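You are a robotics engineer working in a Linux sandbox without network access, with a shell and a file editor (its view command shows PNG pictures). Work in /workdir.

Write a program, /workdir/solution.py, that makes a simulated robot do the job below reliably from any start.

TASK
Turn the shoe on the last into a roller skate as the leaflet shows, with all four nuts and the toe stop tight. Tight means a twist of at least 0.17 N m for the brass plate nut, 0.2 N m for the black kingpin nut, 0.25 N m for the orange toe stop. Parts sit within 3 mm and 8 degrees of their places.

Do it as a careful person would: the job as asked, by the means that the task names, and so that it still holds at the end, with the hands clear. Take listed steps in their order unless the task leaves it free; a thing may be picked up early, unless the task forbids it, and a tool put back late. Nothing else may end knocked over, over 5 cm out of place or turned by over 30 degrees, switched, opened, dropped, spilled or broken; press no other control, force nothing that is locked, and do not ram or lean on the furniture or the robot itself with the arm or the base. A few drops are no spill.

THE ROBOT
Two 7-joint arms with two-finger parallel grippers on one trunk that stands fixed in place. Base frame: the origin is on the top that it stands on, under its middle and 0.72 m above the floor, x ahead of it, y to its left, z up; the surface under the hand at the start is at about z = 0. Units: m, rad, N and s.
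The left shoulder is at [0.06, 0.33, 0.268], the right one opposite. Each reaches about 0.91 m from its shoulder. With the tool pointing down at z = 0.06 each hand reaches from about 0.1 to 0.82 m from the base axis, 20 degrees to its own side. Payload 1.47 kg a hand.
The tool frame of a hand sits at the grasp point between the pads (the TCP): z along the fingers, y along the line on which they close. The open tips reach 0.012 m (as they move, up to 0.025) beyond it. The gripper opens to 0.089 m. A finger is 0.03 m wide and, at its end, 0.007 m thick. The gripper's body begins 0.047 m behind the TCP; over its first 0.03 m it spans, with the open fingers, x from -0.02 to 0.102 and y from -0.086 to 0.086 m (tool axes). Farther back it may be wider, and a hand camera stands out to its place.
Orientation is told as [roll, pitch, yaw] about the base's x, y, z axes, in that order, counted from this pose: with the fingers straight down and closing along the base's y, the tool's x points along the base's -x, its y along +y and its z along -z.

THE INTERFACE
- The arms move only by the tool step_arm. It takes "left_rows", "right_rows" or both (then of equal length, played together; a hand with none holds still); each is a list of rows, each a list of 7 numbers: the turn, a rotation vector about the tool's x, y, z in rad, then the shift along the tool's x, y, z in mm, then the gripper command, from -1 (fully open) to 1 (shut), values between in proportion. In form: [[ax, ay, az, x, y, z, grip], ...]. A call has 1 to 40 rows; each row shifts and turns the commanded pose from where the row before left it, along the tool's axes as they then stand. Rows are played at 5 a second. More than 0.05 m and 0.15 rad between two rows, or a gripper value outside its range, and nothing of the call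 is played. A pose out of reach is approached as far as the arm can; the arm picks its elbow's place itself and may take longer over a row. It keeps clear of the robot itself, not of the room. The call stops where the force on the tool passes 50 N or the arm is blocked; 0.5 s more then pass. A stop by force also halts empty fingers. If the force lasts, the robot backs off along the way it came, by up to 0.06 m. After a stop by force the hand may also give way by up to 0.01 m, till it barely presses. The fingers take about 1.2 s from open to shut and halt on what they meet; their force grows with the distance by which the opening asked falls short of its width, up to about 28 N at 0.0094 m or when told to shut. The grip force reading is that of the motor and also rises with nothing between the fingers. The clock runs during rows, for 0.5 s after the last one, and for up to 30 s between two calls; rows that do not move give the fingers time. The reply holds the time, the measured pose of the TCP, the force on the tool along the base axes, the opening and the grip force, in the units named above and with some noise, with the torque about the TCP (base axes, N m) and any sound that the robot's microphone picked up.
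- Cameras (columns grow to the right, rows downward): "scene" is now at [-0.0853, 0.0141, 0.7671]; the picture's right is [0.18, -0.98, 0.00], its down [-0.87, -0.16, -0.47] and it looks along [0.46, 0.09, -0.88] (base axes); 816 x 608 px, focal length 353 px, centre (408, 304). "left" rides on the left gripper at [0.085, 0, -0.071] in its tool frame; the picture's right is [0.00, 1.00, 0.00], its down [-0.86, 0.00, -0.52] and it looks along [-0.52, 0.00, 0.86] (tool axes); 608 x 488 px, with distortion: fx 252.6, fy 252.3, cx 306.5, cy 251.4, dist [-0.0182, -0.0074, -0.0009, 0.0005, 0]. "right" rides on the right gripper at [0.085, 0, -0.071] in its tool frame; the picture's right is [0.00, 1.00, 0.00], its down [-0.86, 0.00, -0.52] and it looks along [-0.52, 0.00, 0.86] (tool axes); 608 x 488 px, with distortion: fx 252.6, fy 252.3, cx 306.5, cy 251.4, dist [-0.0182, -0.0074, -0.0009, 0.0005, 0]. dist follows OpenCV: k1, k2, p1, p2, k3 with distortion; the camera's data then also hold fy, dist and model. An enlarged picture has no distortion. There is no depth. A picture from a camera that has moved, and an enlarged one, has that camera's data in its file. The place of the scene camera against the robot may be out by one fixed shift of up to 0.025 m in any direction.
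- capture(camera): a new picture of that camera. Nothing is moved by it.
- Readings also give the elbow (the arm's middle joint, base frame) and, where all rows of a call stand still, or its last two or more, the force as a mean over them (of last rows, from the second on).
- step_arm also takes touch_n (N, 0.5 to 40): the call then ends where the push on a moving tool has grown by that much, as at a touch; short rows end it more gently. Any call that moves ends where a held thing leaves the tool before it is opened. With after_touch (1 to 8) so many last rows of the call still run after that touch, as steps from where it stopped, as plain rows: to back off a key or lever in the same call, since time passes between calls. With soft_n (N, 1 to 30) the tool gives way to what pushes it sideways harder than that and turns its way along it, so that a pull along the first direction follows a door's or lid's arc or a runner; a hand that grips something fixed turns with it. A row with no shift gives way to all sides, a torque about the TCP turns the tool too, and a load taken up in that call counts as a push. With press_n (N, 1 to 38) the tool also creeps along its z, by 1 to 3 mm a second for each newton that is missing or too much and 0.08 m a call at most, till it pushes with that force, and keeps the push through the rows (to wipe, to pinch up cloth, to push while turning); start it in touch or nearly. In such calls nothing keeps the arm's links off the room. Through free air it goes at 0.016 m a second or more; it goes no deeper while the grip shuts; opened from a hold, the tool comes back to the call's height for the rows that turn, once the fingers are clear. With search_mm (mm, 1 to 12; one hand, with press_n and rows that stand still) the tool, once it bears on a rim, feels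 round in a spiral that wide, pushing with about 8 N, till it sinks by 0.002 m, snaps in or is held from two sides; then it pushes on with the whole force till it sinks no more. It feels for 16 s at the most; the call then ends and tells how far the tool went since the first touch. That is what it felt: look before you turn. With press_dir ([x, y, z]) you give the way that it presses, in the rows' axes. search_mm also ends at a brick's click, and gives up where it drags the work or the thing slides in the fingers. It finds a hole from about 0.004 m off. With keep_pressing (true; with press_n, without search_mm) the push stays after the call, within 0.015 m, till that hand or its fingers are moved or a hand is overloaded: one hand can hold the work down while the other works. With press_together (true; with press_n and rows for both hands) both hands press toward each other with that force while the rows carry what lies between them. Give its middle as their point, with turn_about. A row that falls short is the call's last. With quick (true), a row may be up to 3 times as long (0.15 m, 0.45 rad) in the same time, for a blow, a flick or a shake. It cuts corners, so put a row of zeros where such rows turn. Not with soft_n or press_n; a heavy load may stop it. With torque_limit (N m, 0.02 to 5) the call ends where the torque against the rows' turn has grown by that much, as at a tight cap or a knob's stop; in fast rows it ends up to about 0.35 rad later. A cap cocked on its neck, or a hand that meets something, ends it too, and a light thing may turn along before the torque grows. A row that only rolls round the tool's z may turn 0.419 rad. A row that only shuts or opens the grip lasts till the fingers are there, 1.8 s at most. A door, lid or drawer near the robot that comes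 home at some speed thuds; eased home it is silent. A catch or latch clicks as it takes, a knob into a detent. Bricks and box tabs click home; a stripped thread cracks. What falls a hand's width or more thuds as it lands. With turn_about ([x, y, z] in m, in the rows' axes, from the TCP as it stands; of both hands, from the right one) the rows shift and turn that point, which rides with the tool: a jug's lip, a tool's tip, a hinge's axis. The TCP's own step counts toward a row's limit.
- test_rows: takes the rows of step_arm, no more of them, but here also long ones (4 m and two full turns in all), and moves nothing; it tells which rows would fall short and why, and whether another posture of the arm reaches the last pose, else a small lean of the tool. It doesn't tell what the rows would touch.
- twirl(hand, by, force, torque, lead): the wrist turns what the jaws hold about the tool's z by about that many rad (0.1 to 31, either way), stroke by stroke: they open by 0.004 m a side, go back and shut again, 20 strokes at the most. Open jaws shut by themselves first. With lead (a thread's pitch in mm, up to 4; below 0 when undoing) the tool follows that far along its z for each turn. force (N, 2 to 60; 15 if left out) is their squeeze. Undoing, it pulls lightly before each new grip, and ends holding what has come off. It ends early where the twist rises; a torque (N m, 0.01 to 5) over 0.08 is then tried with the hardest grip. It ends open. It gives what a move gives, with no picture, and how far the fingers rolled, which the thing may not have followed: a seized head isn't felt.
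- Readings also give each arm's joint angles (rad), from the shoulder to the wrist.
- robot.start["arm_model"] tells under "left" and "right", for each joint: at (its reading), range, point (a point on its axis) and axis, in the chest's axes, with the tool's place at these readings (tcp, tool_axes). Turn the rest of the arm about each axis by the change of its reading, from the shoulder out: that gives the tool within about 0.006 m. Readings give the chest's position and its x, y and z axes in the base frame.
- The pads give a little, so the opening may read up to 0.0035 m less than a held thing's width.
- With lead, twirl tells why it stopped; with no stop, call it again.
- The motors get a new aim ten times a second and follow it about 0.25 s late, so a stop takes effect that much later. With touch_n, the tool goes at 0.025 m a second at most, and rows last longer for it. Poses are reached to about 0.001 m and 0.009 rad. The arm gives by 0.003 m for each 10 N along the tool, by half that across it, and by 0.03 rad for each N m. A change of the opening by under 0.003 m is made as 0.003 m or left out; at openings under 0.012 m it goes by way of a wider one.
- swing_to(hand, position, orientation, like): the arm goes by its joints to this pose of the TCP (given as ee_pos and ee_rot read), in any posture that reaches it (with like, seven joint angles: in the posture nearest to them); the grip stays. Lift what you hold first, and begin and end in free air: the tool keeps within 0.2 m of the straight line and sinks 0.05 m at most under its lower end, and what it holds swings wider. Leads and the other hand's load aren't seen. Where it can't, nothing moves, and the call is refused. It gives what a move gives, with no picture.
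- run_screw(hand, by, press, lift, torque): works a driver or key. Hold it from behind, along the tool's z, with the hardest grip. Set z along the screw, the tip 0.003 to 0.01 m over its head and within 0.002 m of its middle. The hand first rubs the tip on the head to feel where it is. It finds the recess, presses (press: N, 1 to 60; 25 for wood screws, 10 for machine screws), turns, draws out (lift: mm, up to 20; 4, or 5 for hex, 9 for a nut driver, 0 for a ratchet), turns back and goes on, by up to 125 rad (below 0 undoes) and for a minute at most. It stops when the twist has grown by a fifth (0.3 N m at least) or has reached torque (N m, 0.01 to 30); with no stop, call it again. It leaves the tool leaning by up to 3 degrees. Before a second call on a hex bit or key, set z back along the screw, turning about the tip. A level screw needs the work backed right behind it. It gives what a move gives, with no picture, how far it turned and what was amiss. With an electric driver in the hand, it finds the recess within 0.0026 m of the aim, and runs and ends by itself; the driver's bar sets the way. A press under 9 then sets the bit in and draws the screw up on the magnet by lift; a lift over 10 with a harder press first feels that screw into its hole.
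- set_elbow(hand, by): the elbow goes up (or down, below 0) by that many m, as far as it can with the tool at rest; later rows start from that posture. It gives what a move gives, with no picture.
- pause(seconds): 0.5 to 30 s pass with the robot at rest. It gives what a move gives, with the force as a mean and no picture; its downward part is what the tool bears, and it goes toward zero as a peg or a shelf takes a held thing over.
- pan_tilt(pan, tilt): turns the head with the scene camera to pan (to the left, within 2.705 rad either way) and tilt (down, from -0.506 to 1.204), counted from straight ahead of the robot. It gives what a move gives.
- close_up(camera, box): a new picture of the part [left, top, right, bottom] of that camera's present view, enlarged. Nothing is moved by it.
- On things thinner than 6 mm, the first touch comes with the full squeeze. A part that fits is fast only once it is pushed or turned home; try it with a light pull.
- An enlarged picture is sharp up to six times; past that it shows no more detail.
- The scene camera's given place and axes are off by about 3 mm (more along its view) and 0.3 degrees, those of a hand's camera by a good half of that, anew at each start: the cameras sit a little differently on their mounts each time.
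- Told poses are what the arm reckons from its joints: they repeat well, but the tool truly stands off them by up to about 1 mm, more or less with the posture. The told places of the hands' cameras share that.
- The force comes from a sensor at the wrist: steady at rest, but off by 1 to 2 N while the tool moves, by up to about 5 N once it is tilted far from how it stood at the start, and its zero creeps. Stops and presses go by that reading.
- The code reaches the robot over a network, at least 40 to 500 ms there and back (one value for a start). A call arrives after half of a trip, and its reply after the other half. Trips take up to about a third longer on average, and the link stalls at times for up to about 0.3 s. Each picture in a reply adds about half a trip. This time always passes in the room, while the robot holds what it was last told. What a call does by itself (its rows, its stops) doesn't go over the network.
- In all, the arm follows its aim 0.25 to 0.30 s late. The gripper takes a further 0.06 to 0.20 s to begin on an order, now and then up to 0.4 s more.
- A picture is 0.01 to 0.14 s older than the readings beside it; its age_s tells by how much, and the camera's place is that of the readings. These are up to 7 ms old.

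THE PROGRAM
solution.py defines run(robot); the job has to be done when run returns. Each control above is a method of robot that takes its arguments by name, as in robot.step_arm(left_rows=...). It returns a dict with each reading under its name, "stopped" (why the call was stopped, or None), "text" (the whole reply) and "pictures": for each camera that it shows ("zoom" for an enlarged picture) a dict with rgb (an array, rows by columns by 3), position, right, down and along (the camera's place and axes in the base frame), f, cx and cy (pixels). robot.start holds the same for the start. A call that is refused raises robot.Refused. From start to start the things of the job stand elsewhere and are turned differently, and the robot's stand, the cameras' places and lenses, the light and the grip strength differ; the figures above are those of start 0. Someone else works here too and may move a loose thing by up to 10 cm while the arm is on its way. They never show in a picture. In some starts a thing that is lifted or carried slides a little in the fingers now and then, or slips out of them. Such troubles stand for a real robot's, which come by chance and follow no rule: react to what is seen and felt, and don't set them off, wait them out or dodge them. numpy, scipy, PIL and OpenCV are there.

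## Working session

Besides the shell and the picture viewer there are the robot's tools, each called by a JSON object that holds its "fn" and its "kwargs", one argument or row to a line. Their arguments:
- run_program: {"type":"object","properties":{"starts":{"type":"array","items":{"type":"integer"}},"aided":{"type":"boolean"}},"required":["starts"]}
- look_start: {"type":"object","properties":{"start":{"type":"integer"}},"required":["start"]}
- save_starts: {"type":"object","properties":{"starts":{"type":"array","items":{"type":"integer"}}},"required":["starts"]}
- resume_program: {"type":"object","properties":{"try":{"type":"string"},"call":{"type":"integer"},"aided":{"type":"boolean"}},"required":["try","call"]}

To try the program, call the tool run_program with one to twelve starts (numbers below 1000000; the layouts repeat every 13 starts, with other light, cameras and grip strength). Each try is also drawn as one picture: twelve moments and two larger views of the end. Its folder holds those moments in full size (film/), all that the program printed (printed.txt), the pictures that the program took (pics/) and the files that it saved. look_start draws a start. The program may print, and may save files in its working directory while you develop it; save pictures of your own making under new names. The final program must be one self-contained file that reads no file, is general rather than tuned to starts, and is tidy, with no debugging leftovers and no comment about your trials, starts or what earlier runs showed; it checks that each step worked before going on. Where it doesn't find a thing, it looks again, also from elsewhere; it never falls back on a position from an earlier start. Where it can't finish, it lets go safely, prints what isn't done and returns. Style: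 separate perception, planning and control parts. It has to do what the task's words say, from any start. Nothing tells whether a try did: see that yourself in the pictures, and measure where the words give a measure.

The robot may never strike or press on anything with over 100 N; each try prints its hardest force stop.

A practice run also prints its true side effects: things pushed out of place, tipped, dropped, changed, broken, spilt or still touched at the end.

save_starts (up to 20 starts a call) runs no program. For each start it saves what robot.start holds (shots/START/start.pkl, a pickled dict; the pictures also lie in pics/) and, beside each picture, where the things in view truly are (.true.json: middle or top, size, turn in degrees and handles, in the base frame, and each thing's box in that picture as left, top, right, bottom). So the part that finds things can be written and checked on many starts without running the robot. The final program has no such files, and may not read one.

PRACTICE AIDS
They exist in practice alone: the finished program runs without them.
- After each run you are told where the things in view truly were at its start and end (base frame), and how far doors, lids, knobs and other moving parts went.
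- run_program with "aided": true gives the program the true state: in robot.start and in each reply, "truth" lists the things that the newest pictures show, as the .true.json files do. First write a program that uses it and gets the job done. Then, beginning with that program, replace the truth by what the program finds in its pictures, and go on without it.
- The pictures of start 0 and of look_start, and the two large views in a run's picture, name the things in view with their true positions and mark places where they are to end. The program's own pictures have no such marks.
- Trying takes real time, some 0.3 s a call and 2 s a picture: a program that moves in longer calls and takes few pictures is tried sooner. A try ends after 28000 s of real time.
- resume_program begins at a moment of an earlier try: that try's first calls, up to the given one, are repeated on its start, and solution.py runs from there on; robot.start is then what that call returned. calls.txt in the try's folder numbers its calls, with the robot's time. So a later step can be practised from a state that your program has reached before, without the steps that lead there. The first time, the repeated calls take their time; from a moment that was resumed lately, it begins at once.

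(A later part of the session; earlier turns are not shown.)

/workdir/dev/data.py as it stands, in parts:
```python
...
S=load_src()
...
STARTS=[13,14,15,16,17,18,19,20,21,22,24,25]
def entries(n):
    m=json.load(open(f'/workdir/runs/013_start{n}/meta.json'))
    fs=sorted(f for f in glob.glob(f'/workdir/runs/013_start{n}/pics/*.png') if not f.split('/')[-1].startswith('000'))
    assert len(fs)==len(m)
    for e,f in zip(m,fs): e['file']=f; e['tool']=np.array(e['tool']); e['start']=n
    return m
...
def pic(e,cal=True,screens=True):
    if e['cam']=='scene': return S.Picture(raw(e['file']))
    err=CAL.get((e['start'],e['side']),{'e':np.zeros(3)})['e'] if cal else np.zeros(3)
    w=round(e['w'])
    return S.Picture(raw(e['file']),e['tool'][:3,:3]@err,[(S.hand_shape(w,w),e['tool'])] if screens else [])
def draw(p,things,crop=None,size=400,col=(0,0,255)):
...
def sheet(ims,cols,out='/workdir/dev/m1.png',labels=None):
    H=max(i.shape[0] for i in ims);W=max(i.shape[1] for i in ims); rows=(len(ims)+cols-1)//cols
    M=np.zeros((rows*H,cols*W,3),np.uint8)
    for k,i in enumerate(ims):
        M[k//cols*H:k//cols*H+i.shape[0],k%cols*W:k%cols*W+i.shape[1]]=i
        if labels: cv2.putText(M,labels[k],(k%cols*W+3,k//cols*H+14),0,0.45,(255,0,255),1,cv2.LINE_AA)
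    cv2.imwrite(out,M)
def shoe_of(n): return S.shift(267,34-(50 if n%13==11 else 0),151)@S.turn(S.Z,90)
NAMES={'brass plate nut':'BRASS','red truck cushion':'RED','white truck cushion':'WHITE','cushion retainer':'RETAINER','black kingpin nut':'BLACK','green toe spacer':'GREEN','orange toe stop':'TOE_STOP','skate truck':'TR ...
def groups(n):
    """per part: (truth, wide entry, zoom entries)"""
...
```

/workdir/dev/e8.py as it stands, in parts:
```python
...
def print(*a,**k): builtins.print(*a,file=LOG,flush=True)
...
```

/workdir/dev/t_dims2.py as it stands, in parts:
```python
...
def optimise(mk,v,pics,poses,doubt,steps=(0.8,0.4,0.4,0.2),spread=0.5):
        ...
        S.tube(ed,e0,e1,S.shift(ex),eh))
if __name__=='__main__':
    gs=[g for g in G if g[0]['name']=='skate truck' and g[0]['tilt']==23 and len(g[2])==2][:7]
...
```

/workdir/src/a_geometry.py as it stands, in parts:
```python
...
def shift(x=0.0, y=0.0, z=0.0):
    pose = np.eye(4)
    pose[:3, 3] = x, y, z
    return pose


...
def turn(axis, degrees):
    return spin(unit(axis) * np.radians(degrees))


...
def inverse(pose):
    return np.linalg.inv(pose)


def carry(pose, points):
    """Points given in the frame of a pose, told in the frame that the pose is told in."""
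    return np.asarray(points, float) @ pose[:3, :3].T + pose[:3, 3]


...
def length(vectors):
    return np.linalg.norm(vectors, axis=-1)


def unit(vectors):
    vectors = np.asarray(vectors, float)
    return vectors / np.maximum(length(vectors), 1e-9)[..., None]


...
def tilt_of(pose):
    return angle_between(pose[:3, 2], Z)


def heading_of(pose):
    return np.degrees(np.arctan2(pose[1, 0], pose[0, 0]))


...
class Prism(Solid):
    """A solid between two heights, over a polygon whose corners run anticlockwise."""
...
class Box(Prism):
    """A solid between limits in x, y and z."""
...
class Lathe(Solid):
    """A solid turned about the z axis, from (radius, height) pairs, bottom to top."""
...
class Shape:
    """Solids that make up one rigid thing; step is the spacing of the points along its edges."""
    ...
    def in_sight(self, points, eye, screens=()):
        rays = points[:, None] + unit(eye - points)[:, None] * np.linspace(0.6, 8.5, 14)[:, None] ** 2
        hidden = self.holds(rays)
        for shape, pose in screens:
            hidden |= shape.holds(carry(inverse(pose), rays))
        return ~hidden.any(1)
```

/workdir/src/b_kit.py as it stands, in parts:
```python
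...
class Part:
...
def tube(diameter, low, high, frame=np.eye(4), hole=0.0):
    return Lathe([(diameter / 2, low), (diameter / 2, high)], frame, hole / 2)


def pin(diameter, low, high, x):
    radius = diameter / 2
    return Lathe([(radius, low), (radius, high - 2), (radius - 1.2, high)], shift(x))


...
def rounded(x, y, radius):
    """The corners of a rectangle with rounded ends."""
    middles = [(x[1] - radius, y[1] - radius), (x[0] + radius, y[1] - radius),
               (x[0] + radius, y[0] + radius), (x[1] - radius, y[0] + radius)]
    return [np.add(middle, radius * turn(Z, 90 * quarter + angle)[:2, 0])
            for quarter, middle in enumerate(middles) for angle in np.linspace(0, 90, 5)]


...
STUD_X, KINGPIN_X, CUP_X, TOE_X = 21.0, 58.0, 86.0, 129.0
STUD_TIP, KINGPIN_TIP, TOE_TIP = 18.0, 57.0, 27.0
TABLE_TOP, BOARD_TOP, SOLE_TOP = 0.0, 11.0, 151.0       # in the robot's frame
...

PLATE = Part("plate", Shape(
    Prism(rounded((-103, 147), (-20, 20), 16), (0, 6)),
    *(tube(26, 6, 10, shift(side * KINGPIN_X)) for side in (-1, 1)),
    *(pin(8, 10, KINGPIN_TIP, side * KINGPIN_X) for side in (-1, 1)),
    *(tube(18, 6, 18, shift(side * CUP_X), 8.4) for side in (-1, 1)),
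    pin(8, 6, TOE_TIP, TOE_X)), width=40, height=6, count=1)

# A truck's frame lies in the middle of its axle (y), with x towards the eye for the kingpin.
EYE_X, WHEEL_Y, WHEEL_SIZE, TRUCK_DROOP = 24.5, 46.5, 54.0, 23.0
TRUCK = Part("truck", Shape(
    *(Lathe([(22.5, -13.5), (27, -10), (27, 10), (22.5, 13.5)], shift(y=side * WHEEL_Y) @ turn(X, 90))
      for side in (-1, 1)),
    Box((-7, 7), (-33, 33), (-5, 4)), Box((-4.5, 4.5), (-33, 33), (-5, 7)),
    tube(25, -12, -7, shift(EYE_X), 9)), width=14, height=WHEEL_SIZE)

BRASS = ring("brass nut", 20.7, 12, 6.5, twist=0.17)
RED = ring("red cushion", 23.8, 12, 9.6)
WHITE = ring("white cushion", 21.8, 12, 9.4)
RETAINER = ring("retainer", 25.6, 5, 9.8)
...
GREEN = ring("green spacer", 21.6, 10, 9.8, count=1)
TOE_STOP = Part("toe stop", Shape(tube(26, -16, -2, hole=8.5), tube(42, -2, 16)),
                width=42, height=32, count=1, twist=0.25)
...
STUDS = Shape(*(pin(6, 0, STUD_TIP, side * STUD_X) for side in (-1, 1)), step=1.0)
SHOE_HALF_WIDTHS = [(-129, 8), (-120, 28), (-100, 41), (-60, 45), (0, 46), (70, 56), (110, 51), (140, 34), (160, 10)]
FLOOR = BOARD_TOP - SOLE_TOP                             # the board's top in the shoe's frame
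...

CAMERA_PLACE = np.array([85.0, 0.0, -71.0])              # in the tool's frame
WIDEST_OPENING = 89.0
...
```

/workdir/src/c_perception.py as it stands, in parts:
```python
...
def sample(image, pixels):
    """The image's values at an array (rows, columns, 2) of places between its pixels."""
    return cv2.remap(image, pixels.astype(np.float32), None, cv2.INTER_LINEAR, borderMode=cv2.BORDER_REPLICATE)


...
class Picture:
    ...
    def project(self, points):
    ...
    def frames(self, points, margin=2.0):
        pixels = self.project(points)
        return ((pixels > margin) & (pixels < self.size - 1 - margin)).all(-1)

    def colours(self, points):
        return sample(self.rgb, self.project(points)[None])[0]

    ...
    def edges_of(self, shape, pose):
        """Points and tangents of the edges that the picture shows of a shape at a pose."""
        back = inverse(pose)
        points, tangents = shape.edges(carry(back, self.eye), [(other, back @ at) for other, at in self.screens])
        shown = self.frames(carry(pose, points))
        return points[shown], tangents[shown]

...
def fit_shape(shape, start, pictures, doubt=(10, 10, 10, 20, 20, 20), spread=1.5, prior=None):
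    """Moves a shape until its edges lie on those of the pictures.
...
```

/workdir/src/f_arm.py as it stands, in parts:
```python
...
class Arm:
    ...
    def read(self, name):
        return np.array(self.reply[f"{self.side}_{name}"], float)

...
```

View /workdir/dev/m1.png

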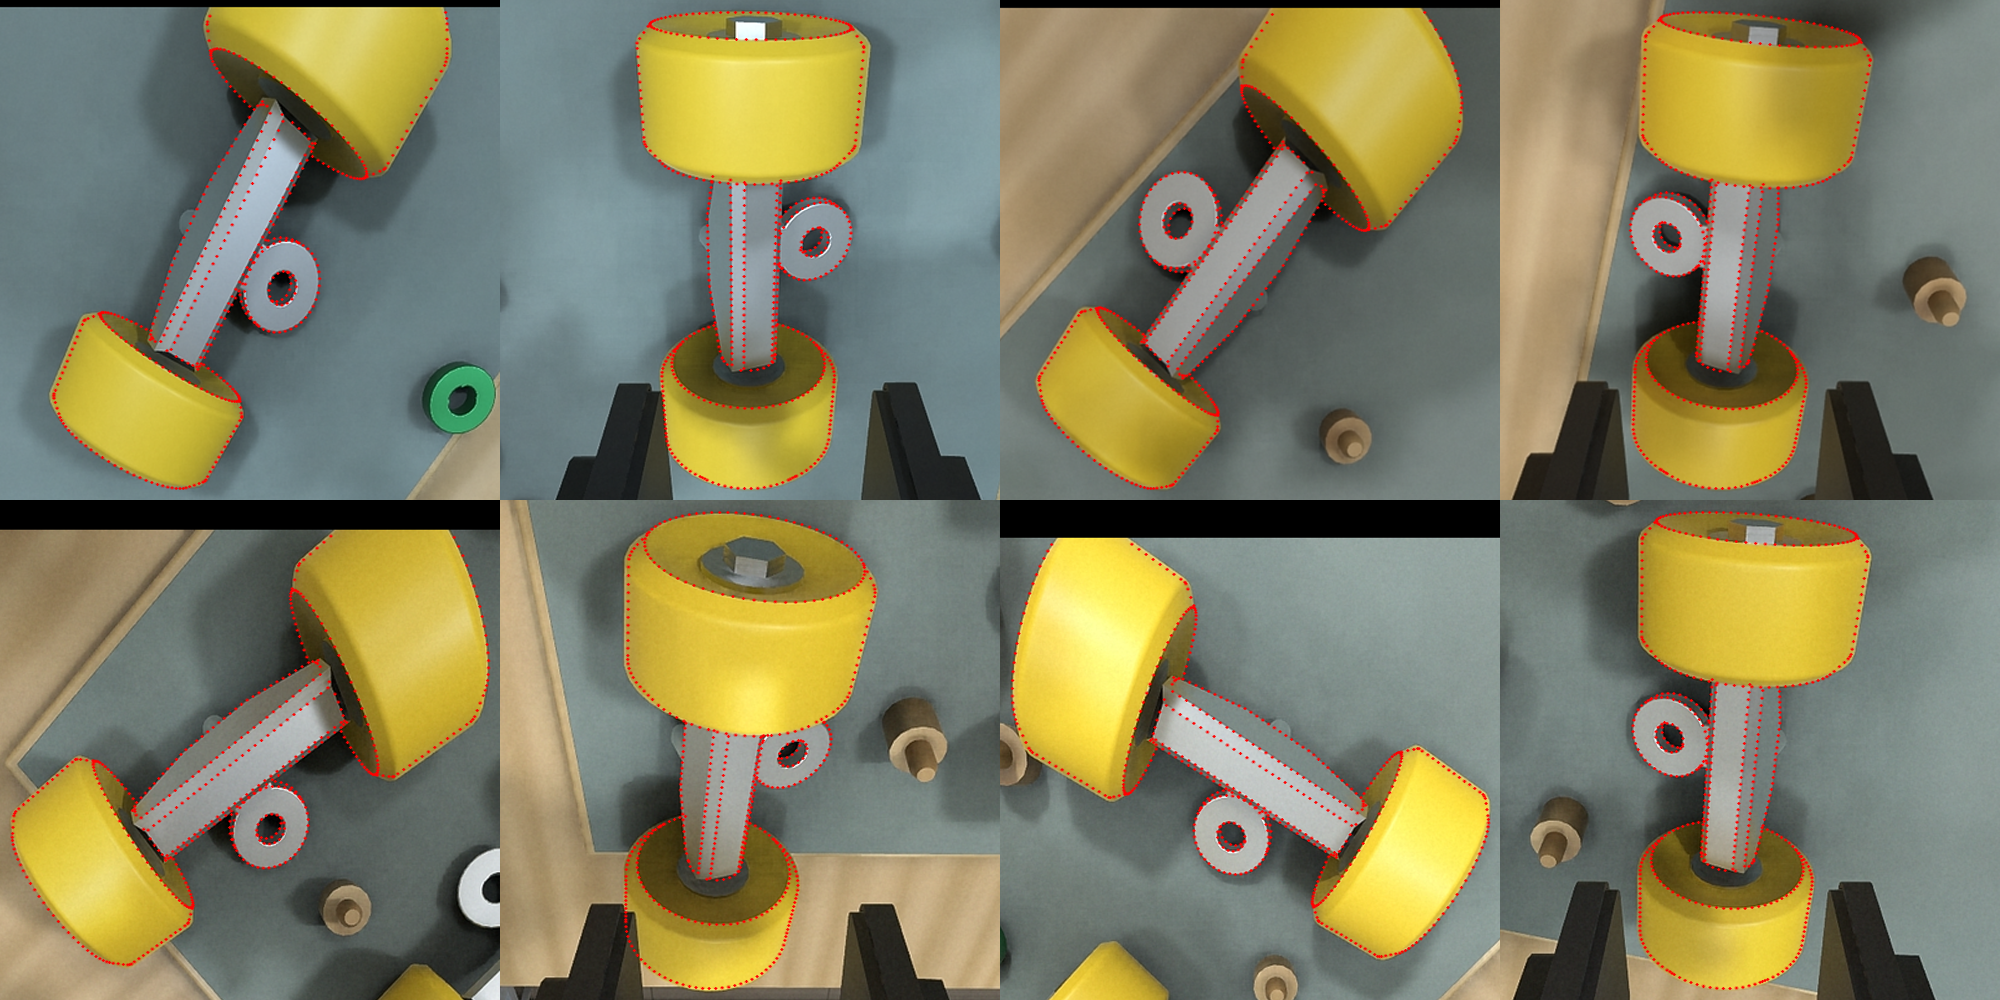

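```bash
cd /workdir/dev && cat > t_dims3.py <<'E'
from t_dims2 import *
def plate(x0,x1,hw,rad,t,hole,kx,bd,bh,kd,kt,cx,cd,ch,cb,tx,tt):
    return S.Shape(S.Prism(S.rounded((x0,x1),(-hw,hw),rad),(0,t)),
      *(S.tube(hole,t,t+0.3,S.shift(sd*21)) for sd in (-1,1)),
      *(S.tube(bd,t,bh,S.shift(sd*kx)) for sd in (-1,1)),*(S.pin(kd,bh,kt,sd*kx) for sd in (-1,1)),
      *(S.tube(cd,t,ch,S.shift(sd*cx),cb) for sd in (-1,1)),S.pin(kd,t,tt,tx))
gs=[g for g in G if g[0]['name']=='blue skate plate'][:6]
pics=[[pic(e) for e in g[2]] for g in gs]; poses=[]
for (t,w,zs),ps in zip(gs,pics):
    c=np.array(t['centre'])*1000
    poses.append(S.shift(c[0],c[1]-22,21)@S.turn(S.Z,90))
v=dict(x0=-103,x1=147,hw=20,rad=16,t=6,hole=6.8,kx=58,bd=26,bh=10,kd=8,kt=57,cx=86,cd=18,ch=18,cb=8.4,tx=129,tt=27)
v=optimise(plate,v,pics,poses,(10,10,1,.1,.1,10),(0.8,0.4,0.4,0.2))
for T,g in zip(poses,gs): print(T[:3,3],S.heading_of(T),S.carry(S.inverse(T),np.array(g[0]['centre'])*1000))
ims=[draw(p,[(plate(**v),T)],.8,660) for T,ps in list(zip(poses,pics))[:2] for p in ps][:3]
def toe(R,c,c2,hz,sd): return S.Shape(S.tube(sd,-16,hz,hole=8.5),S.Lathe([(R,hz),(R,16-c),(R-c2,16)]))
gs=[g for g in G if g[0]['name']=='orange toe stop']
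for g in gs: print(g[0])
gs=[g for g in gs if g[0]['tilt']==0][:8]+[g for g in gs if g[0]['tilt']!=0]
pics=[[pic(e) for e in g[2]] for g in gs]; poses=[S.shift(*np.array(g[0]['centre'])*1000)@S.turn(S.X,g[0]['tilt']) for g in gs]
v=optimise(toe,dict(R=21,c=2,c2=2,hz=-2,sd=26),pics,poses,(10,10,1,.1,.1,.1),(0.8,0.8,0.4,0.2))
ims+=[draw(p,[(toe(**v),T)],1.3,660) for T,ps in list(zip(poses,pics))[-2:] for p in ps][-3:]
sheet(ims,3)
E
time python3 t_dims3.py
```

```text
0.738 {'x0': -102.2, 'x1': 147, 'hw': 20, 'rad': 16, 't': 6, 'hole': 6.0, 'kx': 58, 'bd': 24.4, 'bh': 10, 'kd': 8, 'kt': 57, 'cx': 86, 'cd': 16.4, 'ch': 18, 'cb': 9.2, 'tx': 129, 'tt': 27}
0.748 {'x0': -102.2, 'x1': 147.4, 'hw': 20, 'rad': 16, 't': 6, 'hole': 6.4, 'kx': 58, 'bd': 24.4, 'bh': 10, 'kd': 8, 'kt': 57.4, 'cx': 85.6, 'cd': 16.8, 'ch': 18, 'cb': 9.2, 'tx': 129, 'tt': 26.6}
0.75 {'x0': -102.2, 'x1': 147.4, 'hw': 20, 'rad': 16, 't': 6, 'hole': 6.4, 'kx': 58, 'bd': 24.4, 'bh': 10, 'kd': 8, 'kt': 57.4, 'cx': 85.6, 'cd': 16.8, 'ch': 18, 'cb': 9.2, 'tx': 129.4, 'tt': 26.6}
0.75 {'x0': -102.2, 'x1': 147.4, 'hw': 20, 'rad': 16, 't': 6, 'hole': 6.4, 'kx': 58, 'bd': 24.4, 'bh': 10, 'kd': 8, 'kt': 57.4, 'cx': 85.6, 'cd': 16.8, 'ch': 18.2, 'cb': 9.0, 'tx': 129.4, 'tt': 26.6}
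[412.25  30.47  20.9 ] 89.98244811947731 [22.66  0.27 28.  ]
[412.28  30.02  21.04] 89.96184812691199 [22.95  0.33 27.98]
[410.98  30.77  20.61] 89.79953341798463 [22.26 -0.91 28.37]
[411.38  30.66  20.72] 90.05848783053005 [22.31 -0.6  28.3 ]
[412.32  28.85  20.98] 89.88436514459653 [24.14  0.4  28.03]
[412.64  30.4   20.9 ] 89.98674734203983 [22.55  0.62 28.14]
{'name': 'orange toe stop', 'centre': [0.24, -0.265, 0.027], 'size': [0.042, 0.042, 0.032], 'yaw': 165.0, 'tilt': 0, 'foot_top_z': [0.011, 0.043]}
{'name': 'orange toe stop', 'centre': [0.388, -0.34, 0.027], 'size': [0.042, 0.042, 0.032], 'yaw': -66.0, 'tilt': 0, 'foot_top_z': [0.011, 0.043]}
{'name': 'orange toe stop', 'centre': [0.42, -0.362, 0.027], 'size': [0.042, 0.042, 0.032], 'yaw': -30.0, 'tilt': 0, 'foot_top_z': [0.011, 0.043]}
{'name': 'orange toe stop', 'centre': [0.296, -0.156, 0.027], 'size': [0.042, 0.042, 0.032], 'yaw': 86.0, 'tilt': 0, 'foot_top_z': [0.011, 0.043]}
{'name': 'orange toe stop', 'centre': [0.442, -0.287, 0.027], 'size': [0.042, 0.042, 0.032], 'yaw': 62.0, 'tilt': 0, 'foot_top_z': [0.011, 0.043]}
{'name': 'orange toe stop', 'centre': [0.215, -0.321, 0.027], 'size': [0.042, 0.042, 0.032], 'yaw': 149.0, 'tilt': 0, 'foot_top_z': [0.011, 0.043]}
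{'name': 'orange toe stop', 'centre': [0.388, -0.346, 0.027], 'size': [0.042, 0.042, 0.032], 'yaw': 109.0, 'tilt': 0, 'foot_top_z': [0.011, 0.043]}
{'name': 'orange toe stop', 'centre': [0.381, -0.236, 0.027], 'size': [0.042, 0.042, 0.032], 'yaw': 118.0, 'tilt': 0, 'foot_top_z': [0.011, 0.043]}
{'name': 'orange toe stop', 'centre': [0.241, -0.436, 0.016], 'size': [0.042, 0.042, 0.032], 'yaw': 135.0, 'tilt': 180, 'foot_top_z': [0.0, 0.032]}
{'name': 'orange toe stop', 'centre': [0.347, -0.161, 0.027], 'size': [0.042, 0.042, 0.032], 'yaw': 90.0, 'tilt': 0, 'foot_top_z': [0.011, 0.043]}
{'name': 'orange toe stop', 'centre': [0.381, -0.419, 0.027], 'size': [0.042, 0.042, 0.032], 'yaw': -99.0, 'tilt': 0, 'foot_top_z': [0.011, 0.043]}
{'name': 'orange toe stop', 'centre': [0.461, -0.261, 0.027], 'size': [0.042, 0.042, 0.032], 'yaw': -93.0, 'tilt': 0, 'foot_top_z': [0.011, 0.043]}
0.694 {'R': 21, 'c': 1.2, 'c2': 2, 'hz': 0.4, 'sd': 26}
0.745 {'R': 21, 'c': 1.2, 'c2': 2, 'hz': 2.8, 'sd': 26}
0.765 {'R': 21, 'c': 1.2, 'c2': 2, 'hz': 4.0, 'sd': 26}
0.81 {'R': 20.8, 'c': 0.8, 'c2': 2, 'hz': 3.6, 'sd': 25.8}
real	0m32.262s
user	0m32.197s
sys	0m0.252s
```

View /workdir/dev/m1.png

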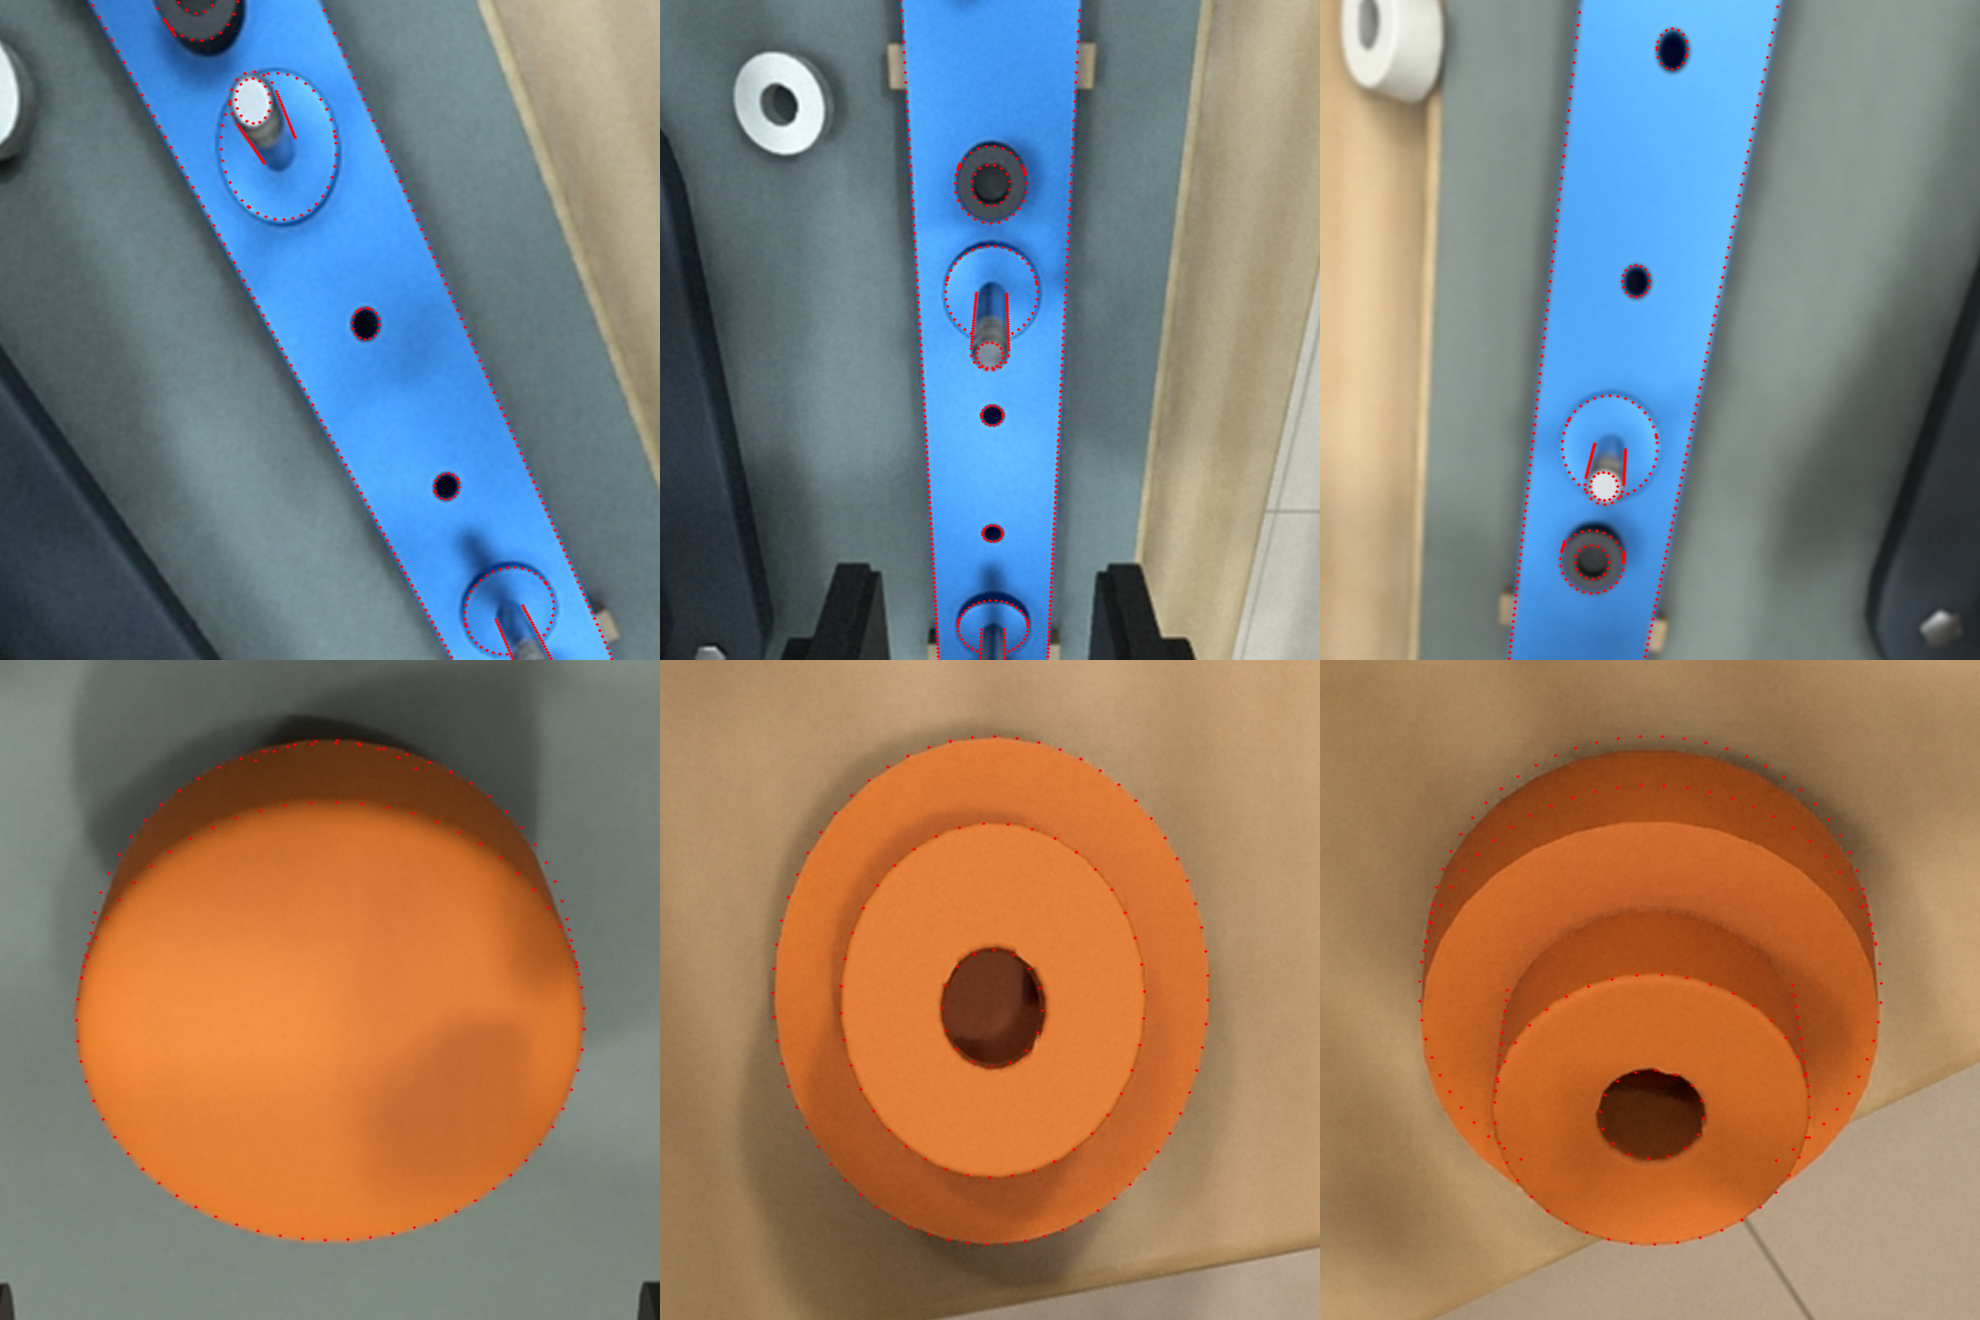

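```bash
cd /workdir/dev && cat > t_top.py <<'E'
from data import *
def plane(p,T,xr,yr,sc,step=10):
    xs=np.arange(xr[0],xr[1],1/sc); ys=np.arange(yr[1],yr[0],-1/sc)
    P=S.carry(T,np.stack(np.meshgrid(xs,ys,[0.]),-1)[:,:,0]); out=S.sample(p.rgb,p.project(P))[...,::-1].astype(np.uint8).copy()
    ov=out.copy()
    for x in range(int(np.ceil(xr[0]/step)*step),xr[1],step):
        u=int((x-xr[0])*sc); cv2.line(ov,(u,0),(u,len(ys)),(0,0,255) if x%(5*step)==0 else (255,255,0))
    for y in range(int(np.ceil(yr[0]/step)*step),yr[1],step):
        v=int((yr[1]-y)*sc); cv2.line(ov,(0,v),(len(xs),v),(0,0,255) if y%(5*step)==0 else (255,255,0))
    out=cv2.addWeighted(out,.75,ov,.25,0)
    for x in range(int(np.ceil(xr[0]/step/2)*step*2),xr[1],2*step): cv2.putText(out,str(x),(int((x-xr[0])*sc)-10,12),0,.4,(0,0,255))
    for y in range(int(np.ceil(yr[0]/step/2)*step*2),yr[1],2*step): cv2.putText(out,str(y),(0,int((yr[1]-y)*sc)+4),0,.4,(0,0,255))
    return out
if __name__=='__main__':
    n=22; E=entries(n); T=shoe_of(n)
    sh=[e for e in E if e['tag']=='shoe']
    ims=[plane(pic(e),T,(-140,170),(-70,70),3) for e in sh]
    pl=[e for e in E if e['tag']=='survey'][5]
    ims.append(plane(pic(pl),T@S.shift(z=-130),(-140,170),(-205,-65),3))
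    ims.append(plane(pic(sh[0]),T@S.shift(z=-128),(-140,170),(-30,110),3))
    z=[e for e in E if e['tag']=='cushion retainer' and e['cam']!='zoom'][0]
    ims.append(plane(pic(z),T@S.shift(z=-132),(295,450),(-55,15),6))
    z=[e for e in E if e['tag']=='survey'][0]
    ims.append(plane(pic(z),T@S.shift(z=-124),(-410,-205),(-50,43),4.5))
    sheet(ims,2)
    # sole outline by radial scan of all shoe pictures
    ang=np.radians(np.arange(0,360,2.)); 
    tops=[]
    for n in STARTS:
        for e in entries(n):
            if e['tag']=='shoe':
                P=S.carry(shoe_of(n),np.stack(np.meshgrid(np.arange(-140,170,.25),np.arange(-70,70,.25),[0.]),-1)[:,:,0]); p=pic(e)
                tops.append(S.sample(p.rgb,p.project(P)))
    m=np.median(tops,0); cv2.imwrite('m2.png',m[::-1,:,::-1].astype(np.uint8)); np.save('/tmp/sole.npy',m)
    b=m[...,2]
    for x in (-120,-115,-105,-90,-70,-50,-30,-10,10,30,50,70,90,110,125,138,146):
        col=b[:,int((x+140)*4)]; ys=np.arange(-70,70,.25); out=[]
        for half in (ys<0,ys>=0):
            c=np.where(half,col,0); k=c.argmax(); w=c>c[k]-18; w&=np.abs(ys-ys[k])<6; out.append(ys[w].mean().round(1))
        print(x,out)
    row=b[280]; xs=np.arange(-140,170,.25); print(xs[row[:200].argmax()],xs[1000+row[1000:].argmax()])
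E
python3 t_top.py
```

```text
-120 [np.float64(-10.1), np.float64(8.6)]
-115 [np.float64(-19.1), np.float64(19.1)]
-105 [np.float64(-29.5), np.float64(28.8)]
-90 [np.float64(-35.1), np.float64(35.1)]
-70 [np.float64(-37.0), np.float64(37.6)]
-50 [np.float64(-36.5), np.float64(38.4)]
-30 [np.float64(-35.5), np.float64(39.2)]
-10 [np.float64(-35.2), np.float64(40.1)]
10 [np.float64(-37.0), np.float64(41.6)]
30 [np.float64(-41.2), np.float64(44.1)]
50 [np.float64(-46.0), np.float64(46.5)]
70 [np.float64(-47.5), np.float64(47.4)]
90 [np.float64(-46.2), np.float64(46.5)]
110 [np.float64(-43.8), np.float64(42.9)]
125 [np.float64(-39.0), np.float64(31.9)]
138 [np.float64(-29.4), np.float64(16.5)]
146 [np.float64(-18.0), np.float64(2.6)]
-121.25 152.0
```

View /workdir/dev/m1.png

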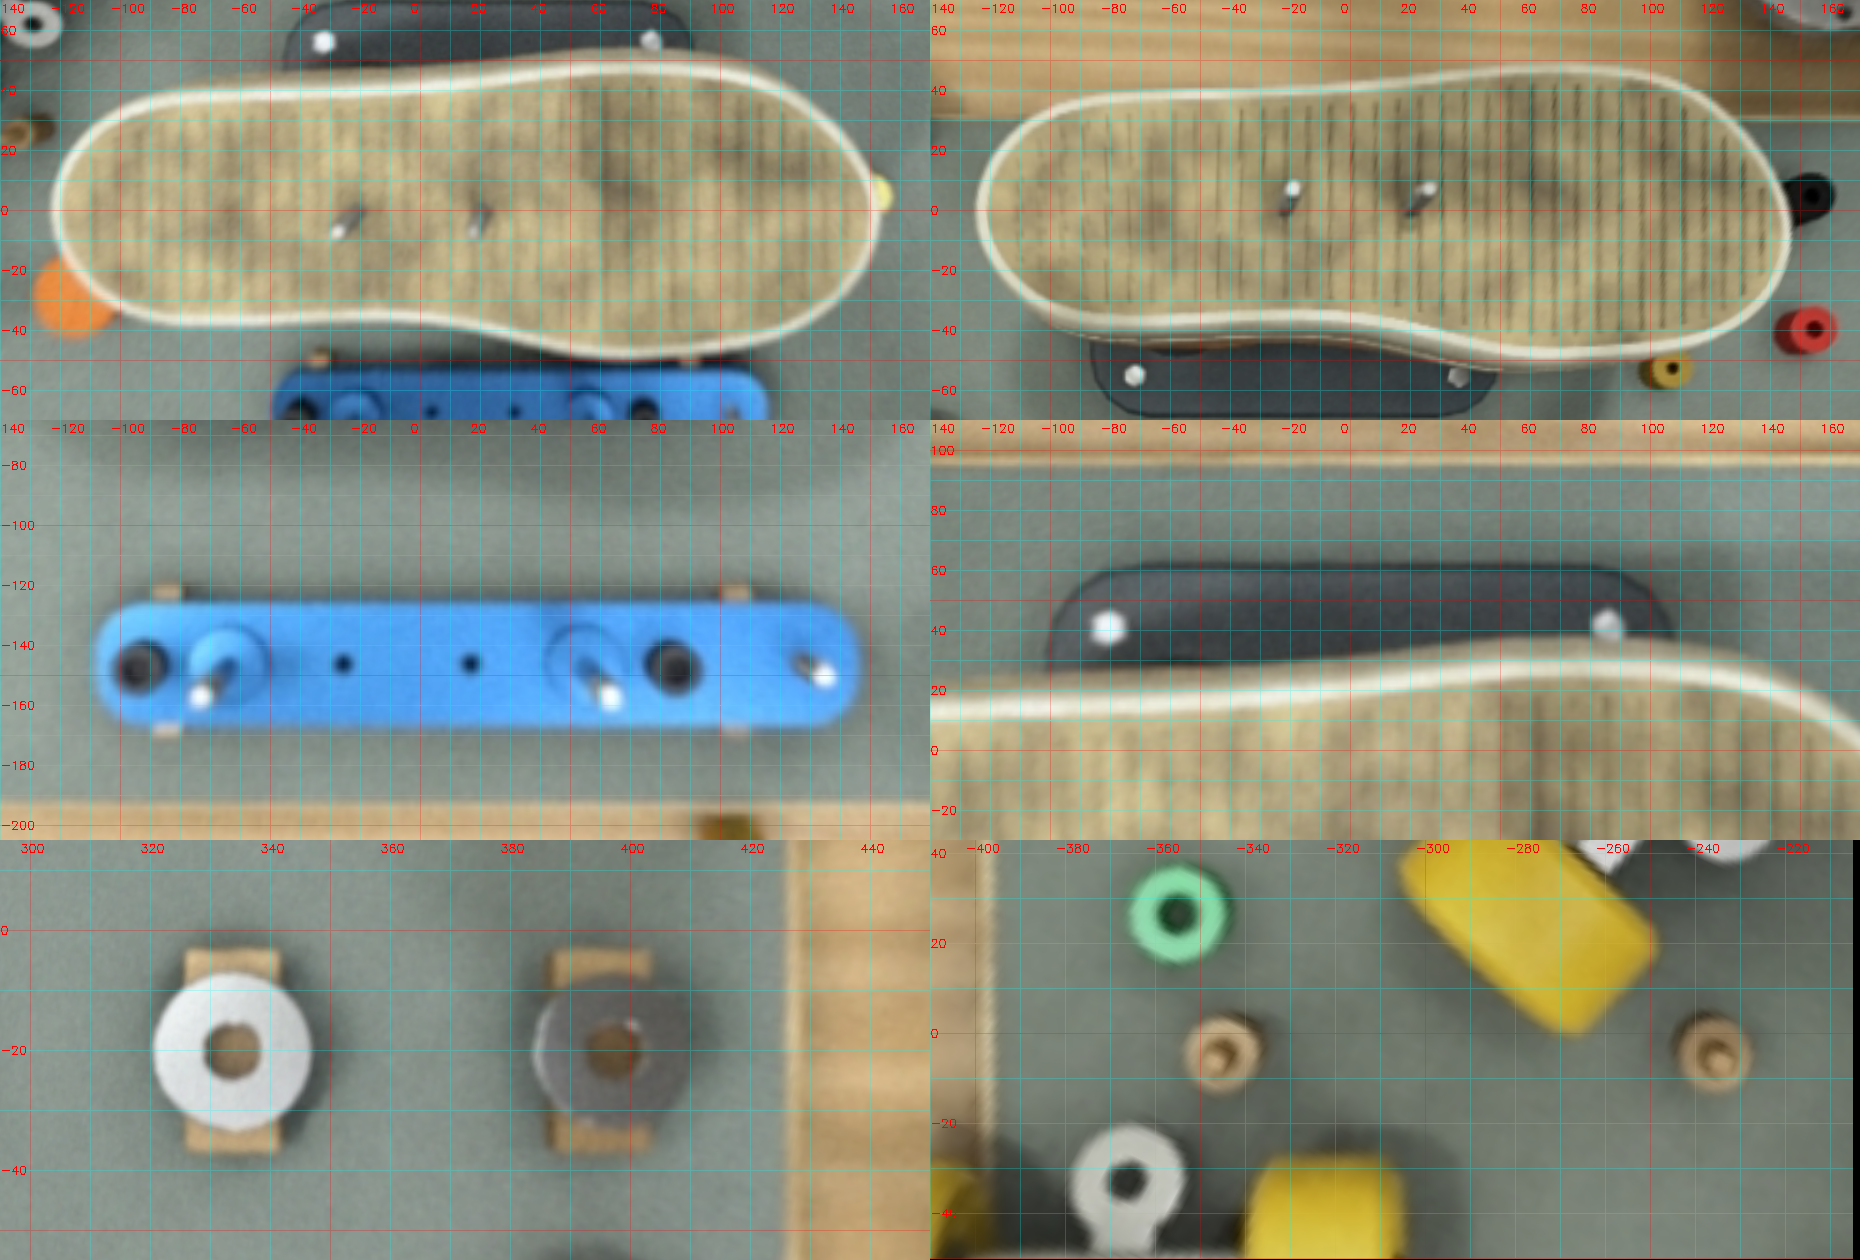

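```bash
cd /workdir && python3 - <<'E'
s=open('src/b_kit.py').read()
a=s.index('PLATE = Part('); b=s.index('BRASS = ring')
s=s[:a]+'''PLATE = Part("plate", Shape(
    Prism(rounded((-102.5, 147.5), (-20, 20), 16), (0, 6)),
    *(tube(6.5, 6, 6.3, shift(side * STUD_X)) for side in (-1, 1)),          # the holes, as marks
    *(tube(25, 6, 10, shift(side * KINGPIN_X)) for side in (-1, 1)),
    *(pin(8, 10, KINGPIN_TIP, side * KINGPIN_X) for side in (-1, 1)),
    *(tube(17, 6, 18, shift(side * CUP_X), 9) for side in (-1, 1)),
    pin(8, 6, TOE_TIP, TOE_X)), width=40, height=6, count=1)

# A truck's frame lies in the middle of its axle (y), with x towards the eye for the kingpin.
EYE_X, WHEEL_Y, WHEEL_SIZE, TRUCK_DROOP = 24.5, 47.0, 54.0, 23.0
WHEEL = [(23, -15), (25.9, -12.1), (26.9, -9), (26.9, 9), (25.9, 12.1), (23, 15)]
TRUCK = Part("truck", Shape(
    *(Lathe(WHEEL, shift(y=side * WHEEL_Y) @ turn(X, 90)) for side in (-1, 1)),
    Prism([(7, -6), (7, 4), (4.5, 7), (-4.5, 7), (-7, 4), (-7, -6)], (-30, 30), turn(X, 90)),
    Prism([(-11, -13.5), (11, -13.5), (30, -6), (-30, -6)], (-7, 7), turn(Z, 90) @ turn(X, 90)),
    tube(25, -11.5, -7.3, shift(EYE_X), 9.2)), width=14, height=WHEEL_SIZE)

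'''+s[b:]
s=s.replace("Shape(tube(26, -16, -2, hole=8.5), tube(42, -2, 16)),","Shape(tube(26, -16, -2, hole=8.5), Lathe([(21, -2), (20.8, 13.5), (18.5, 16)])),")
a=s.index('SHOE_HALF_WIDTHS'); b=s.index('CAMERA_PLACE =')
s=s[:a]+'''SOLE_RIM = np.array([(-125, 0), (-121, -15), (-108, -29), (-90, -37), (-10, -37), (10, -39), (50, -48),
                     (80, -49), (110, -46), (135, -35), (149, -20), (153, -6), (147, 10), (128, 33),
                     (110, 45), (75, 50), (0, 42), (-90, 37), (-108, 29), (-121, 15)])
SOLE = Shape(Prism(SOLE_RIM, (-1, 0)), step=5.0)
FLOOR = BOARD_TOP - SOLE_TOP                             # the board's top in the shoe's frame
SHOE = Shape(Prism(SOLE_RIM * (1.05, 1.16), (FLOOR, 0)),
             Prism(rounded((-100, 110), (-63, 63), 25), (FLOOR, FLOOR + 12)), step=3.5)
PEGS = [(-236, -5), (-347, -5)]
STANDS = Shape(                                          # battens, blocks and pegs on the board
    *(Box((x - 5, x + 5), (-170, -120), (FLOOR, FLOOR + 10)) for x in (-84.5, 105.5)),
    *(Box((x - 8, x + 8), (-37, -3), (FLOOR, FLOOR + 7.5)) for x in (335, 397)),
    *(tube(diameter, FLOOR, FLOOR + height, shift(*peg)) for peg in PEGS for diameter, height in ((17, 15), (7, 32))))

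'''+s[b:]
open('src/b_kit.py','w').write(s)
s=open('src/c_perception.py').read()
s=s.replace('''        shown = self.frames(carry(pose, points))
''','''        squareness = length(np.cross(tangents, unit(points - carry(back, self.eye))))
        shown = self.frames(carry(pose, points)) & (np.diff(np.cumsum(squareness) // 1, prepend=0) > 0)
''')
open('src/c_perception.py','w').write(s)
E
cd dev && cat > t_dims4.py <<'E'
from t_dims2 import *
def peg(d,h,d2,h2): return S.Shape(S.tube(d,0,h),S.tube(d2,h,h2),step=1.5)
gs=[g for g in G if g[0]['name'] in('skate truck',) and len(g[2])==2]
pics=[];poses=[]
for g in gs:
    ps=[pic(e) for e in g[2]]
    for px in S.PEGS:
        T=shoe_of(g[1]['start'])@S.shift(*px,S.FLOOR)
        if all(p.frames(S.carry(T,[(0,0,0),(0,0,30)]),40).all() for p in ps) and np.linalg.norm(T[:2,3]-np.array(g[0]['centre'][:2])*1000)>55:
            pics.append(ps); poses.append(T)
print(len(pics))
v=optimise(peg,dict(d=17,h=16,d2=6.5,h2=29),pics,poses,(3,3,.1,.1,.1,.1),(2,1,1,.5))
print(np.array([T[:3,3] for T in poses]))
ims=[draw(p,[(peg(**v),T)],1.5,250) for T,ps in list(zip(poses,pics))[:4] for p in ps]
gs=[g for g in G if g[0]['name']=='orange toe stop']; gs=gs[:3]+[g for g in gs if g[0]['tilt']!=0]
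for g in gs:
    ps=[pic(e) for e in g[2]]; f=S.fit_shape(S.TOE_STOP.shape,S.shift(*np.array(g[0]['centre'])*1000)@S.turn(S.X,g[0]['tilt']),ps); print(f.pose[:3,3],g[0]['centre'],S.tilt_of(f.pose),f.quality)
    ims+=[draw(p,[(S.TOE_STOP.shape,f.pose)],1.2,250) for p in ps]
sheet(ims,8)
E
python3 t_dims4.py; cat > t_col.py <<'E'
from data import *
np.set_printoptions(precision=2,suppress=True,linewidth=170)
rows=[]
for n in STARTS:
    T=shoe_of(n); mat=S.carry(T,np.stack(np.meshgrid(np.arange(-390,420,15.),np.arange(-190,90,15.),[S.FLOOR]),-1).reshape(-1,3))
    med={}
    for side in ('left','right'):
        c=[]
        for e in entries(n):
            if e['side']==side and e['cam']==side:
                p=pic(e); ok=p.frames(mat)&S.SHOE.in_sight(S.carry(S.inverse(T),mat),S.carry(S.inverse(T),p.eye)); c.append(np.median(p.colours(mat[ok]),0))
        med[side]=np.array(c)
    print(n,*[(med[s][0].round(),med[s].min(0).round(),med[s].max(0).round()) for s in med])
    for t,w,zs in groups(n):
        name=NAMES[t['name']]
        if name in('TRUCK','PLATE') or t['tilt']: continue
        P=getattr(S,name); ps=[pic(e) for e in zs]; f=S.fit_shape(P.shape,S.shift(*np.array(t['centre'])*1000),ps)
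        for p in ps:
            sk=P.shape.skin; vis=P.shape.in_sight(sk,S.carry(S.inverse(f.pose),p.eye)); 
            rows.append((name,np.median(p.colours(S.carry(f.pose,sk[vis&(sk[:,2]>P.height/2-.1)&(np.hypot(sk[:,0],sk[:,1])>5.5)&(np.hypot(sk[:,0],sk[:,1])<P.width/2-1)])),0)/med[w['side']][0]*128))
for name in NAMES.values():
    c=np.array([r[1] for r in rows if r[0]==name])
    if len(c):
        h=cv2.cvtColor(c[None].astype(np.float32),cv2.COLOR_RGB2HSV)[0]; h[:,0]=(h[:,0]+60)%360-60
        print(name,len(c),'H',np.percentile(h[:,0],(0,5,50,95,100)),'S',np.percentile(h[:,1],(0,5,50,95,100)),'V',np.percentile(h[:,2],(0,5,50,95,100)))
E
python3 t_col.py
```

```text
7
0.544 {'d': 17, 'h': 14, 'd2': 6.5, 'h2': 23}
0.629 {'d': 16, 'h': 13, 'd2': 6.5, 'h2': 23}
0.739 {'d': 16, 'h': 14, 'd2': 7.5, 'h2': 23}
0.758 {'d': 16, 'h': 14.5, 'd2': 7.5, 'h2': 23}
[[ 272.65 -199.92   11.05]
 [ 271.7  -309.82   11.01]
 [ 272.08 -200.66   11.09]
 [ 271.73 -311.03   11.01]
 [ 272.11 -200.99   11.03]
 [ 271.5  -201.11   11.05]
 [ 271.91 -359.68   11.04]]
[ 240.77 -264.87   24.51] [0.24, -0.265, 0.027] 6.137435556296808 0.4285652094971277
[ 387.9  -339.82   25.27] [0.388, -0.34, 0.027] 0.9735281546470095 0.4548867461964377
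[ 418.63 -362.17   25.11] [0.42, -0.362, 0.027] 1.2158971376240912 0.45629832747197063
[ 240.22 -437.07   14.83] [0.241, -0.436, 0.016] 178.4833054492773 0.4409034918878976
13 (array([126., 149., 153.], dtype=float32), array([103., 123., 126.], dtype=float32), array([137., 162., 165.], dtype=float32)) (array([129., 155., 158.], dtype=float32), array([ 98., 117., 117.], dtype=float32), array([129., 155., 158.], dtype=float32))
14 (array([136., 147., 143.], dtype=float32), array([ 96., 112., 104.], dtype=float32), array([155., 168., 161.], dtype=float32)) (array([131., 143., 139.], dtype=float32), array([ 97., 107., 102.], dtype=float32), array([141., 147., 139.], dtype=float32))
15 (array([152., 158., 152.], dtype=float32), array([122., 130., 122.], dtype=float32), array([161., 169., 161.], dtype=float32)) (array([160., 168., 158.], dtype=float32), array([130., 131., 116.], dtype=float32), array([160., 168., 158.], dtype=float32))
16 (array([138., 150., 146.], dtype=float32), array([115., 125., 117.], dtype=float32), array([149., 162., 156.], dtype=float32)) (array([120., 134., 128.], dtype=float32), array([115., 127., 111.], dtype=float32), array([135., 148., 141.], dtype=float32))
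17 (array([138., 152., 150.], dtype=float32), array([111., 125., 118.], dtype=float32), array([162., 179., 175.], dtype=float32)) (array([125., 136., 131.], dtype=float32), array([ 92., 102.,  96.], dtype=float32), array([135., 145., 137.], dtype=float32))
18 (array([134., 147., 143.], dtype=float32), array([111., 125., 123.], dtype=float32), array([150., 165., 159.], dtype=float32)) (array([140., 153., 148.], dtype=float32), array([133., 144., 137.], dtype=float32), array([151., 164., 156.], dtype=float32))
19 (array([142., 152., 150.], dtype=float32), array([108., 111., 101.], dtype=float32), array([146., 158., 156.], dtype=float32)) (array([160., 167., 157.], dtype=float32), array([135., 139., 128.], dtype=float32), array([160., 167., 157.], dtype=float32))
20 (array([156., 168., 162.], dtype=float32), array([133., 140., 131.], dtype=float32), array([173., 185., 179.], dtype=float32)) (array([129., 138., 130.], dtype=float32), array([104., 111., 103.], dtype=float32), array([138., 147., 138.], dtype=float32))Traceback (most recent call last):
  File "/workdir/dev/t_col.py", line 11, in <module>
    p=pic(e); ok=p.frames(mat)&S.SHOE.in_sight(S.carry(S.inverse(T),mat),S.carry(S.inverse(T),p.eye)); c.append(np.median(p.colours(mat[ok]),0))
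                                                                                                                          ~~~~~~~~~^^^^^^^^^
  File "/workdir/src/c_perception.py", line 62, in colours
    return sample(self.rgb, self.project(points)[None])[0]
           ~~~~~~^^^^^^^^^^^^^^^^^^^^^^^^^^^^^^^^^^^^^^
  File "/workdir/src/c_perception.py", line 9, in sample
    return cv2.remap(image, pixels.astype(np.float32), None, cv2.INTER_LINEAR, borderMode=cv2.BORDER_REPLICATE)
           ~~~~~~~~~^^^^^^^^^^^^^^^^^^^^^^^^^^^^^^^^^^^^^^^^^^^^^^^^^^^^^^^^^^^^^^^^^^^^^^^^^^^^^^^^^^^^^^^^^^^
cv2.error: OpenCV(4.12.0) /io/opencv/modules/imgproc/src/imgwarp.cpp:1703: error: (-215:Assertion failed) !_map1.empty() in function 'remap'
```

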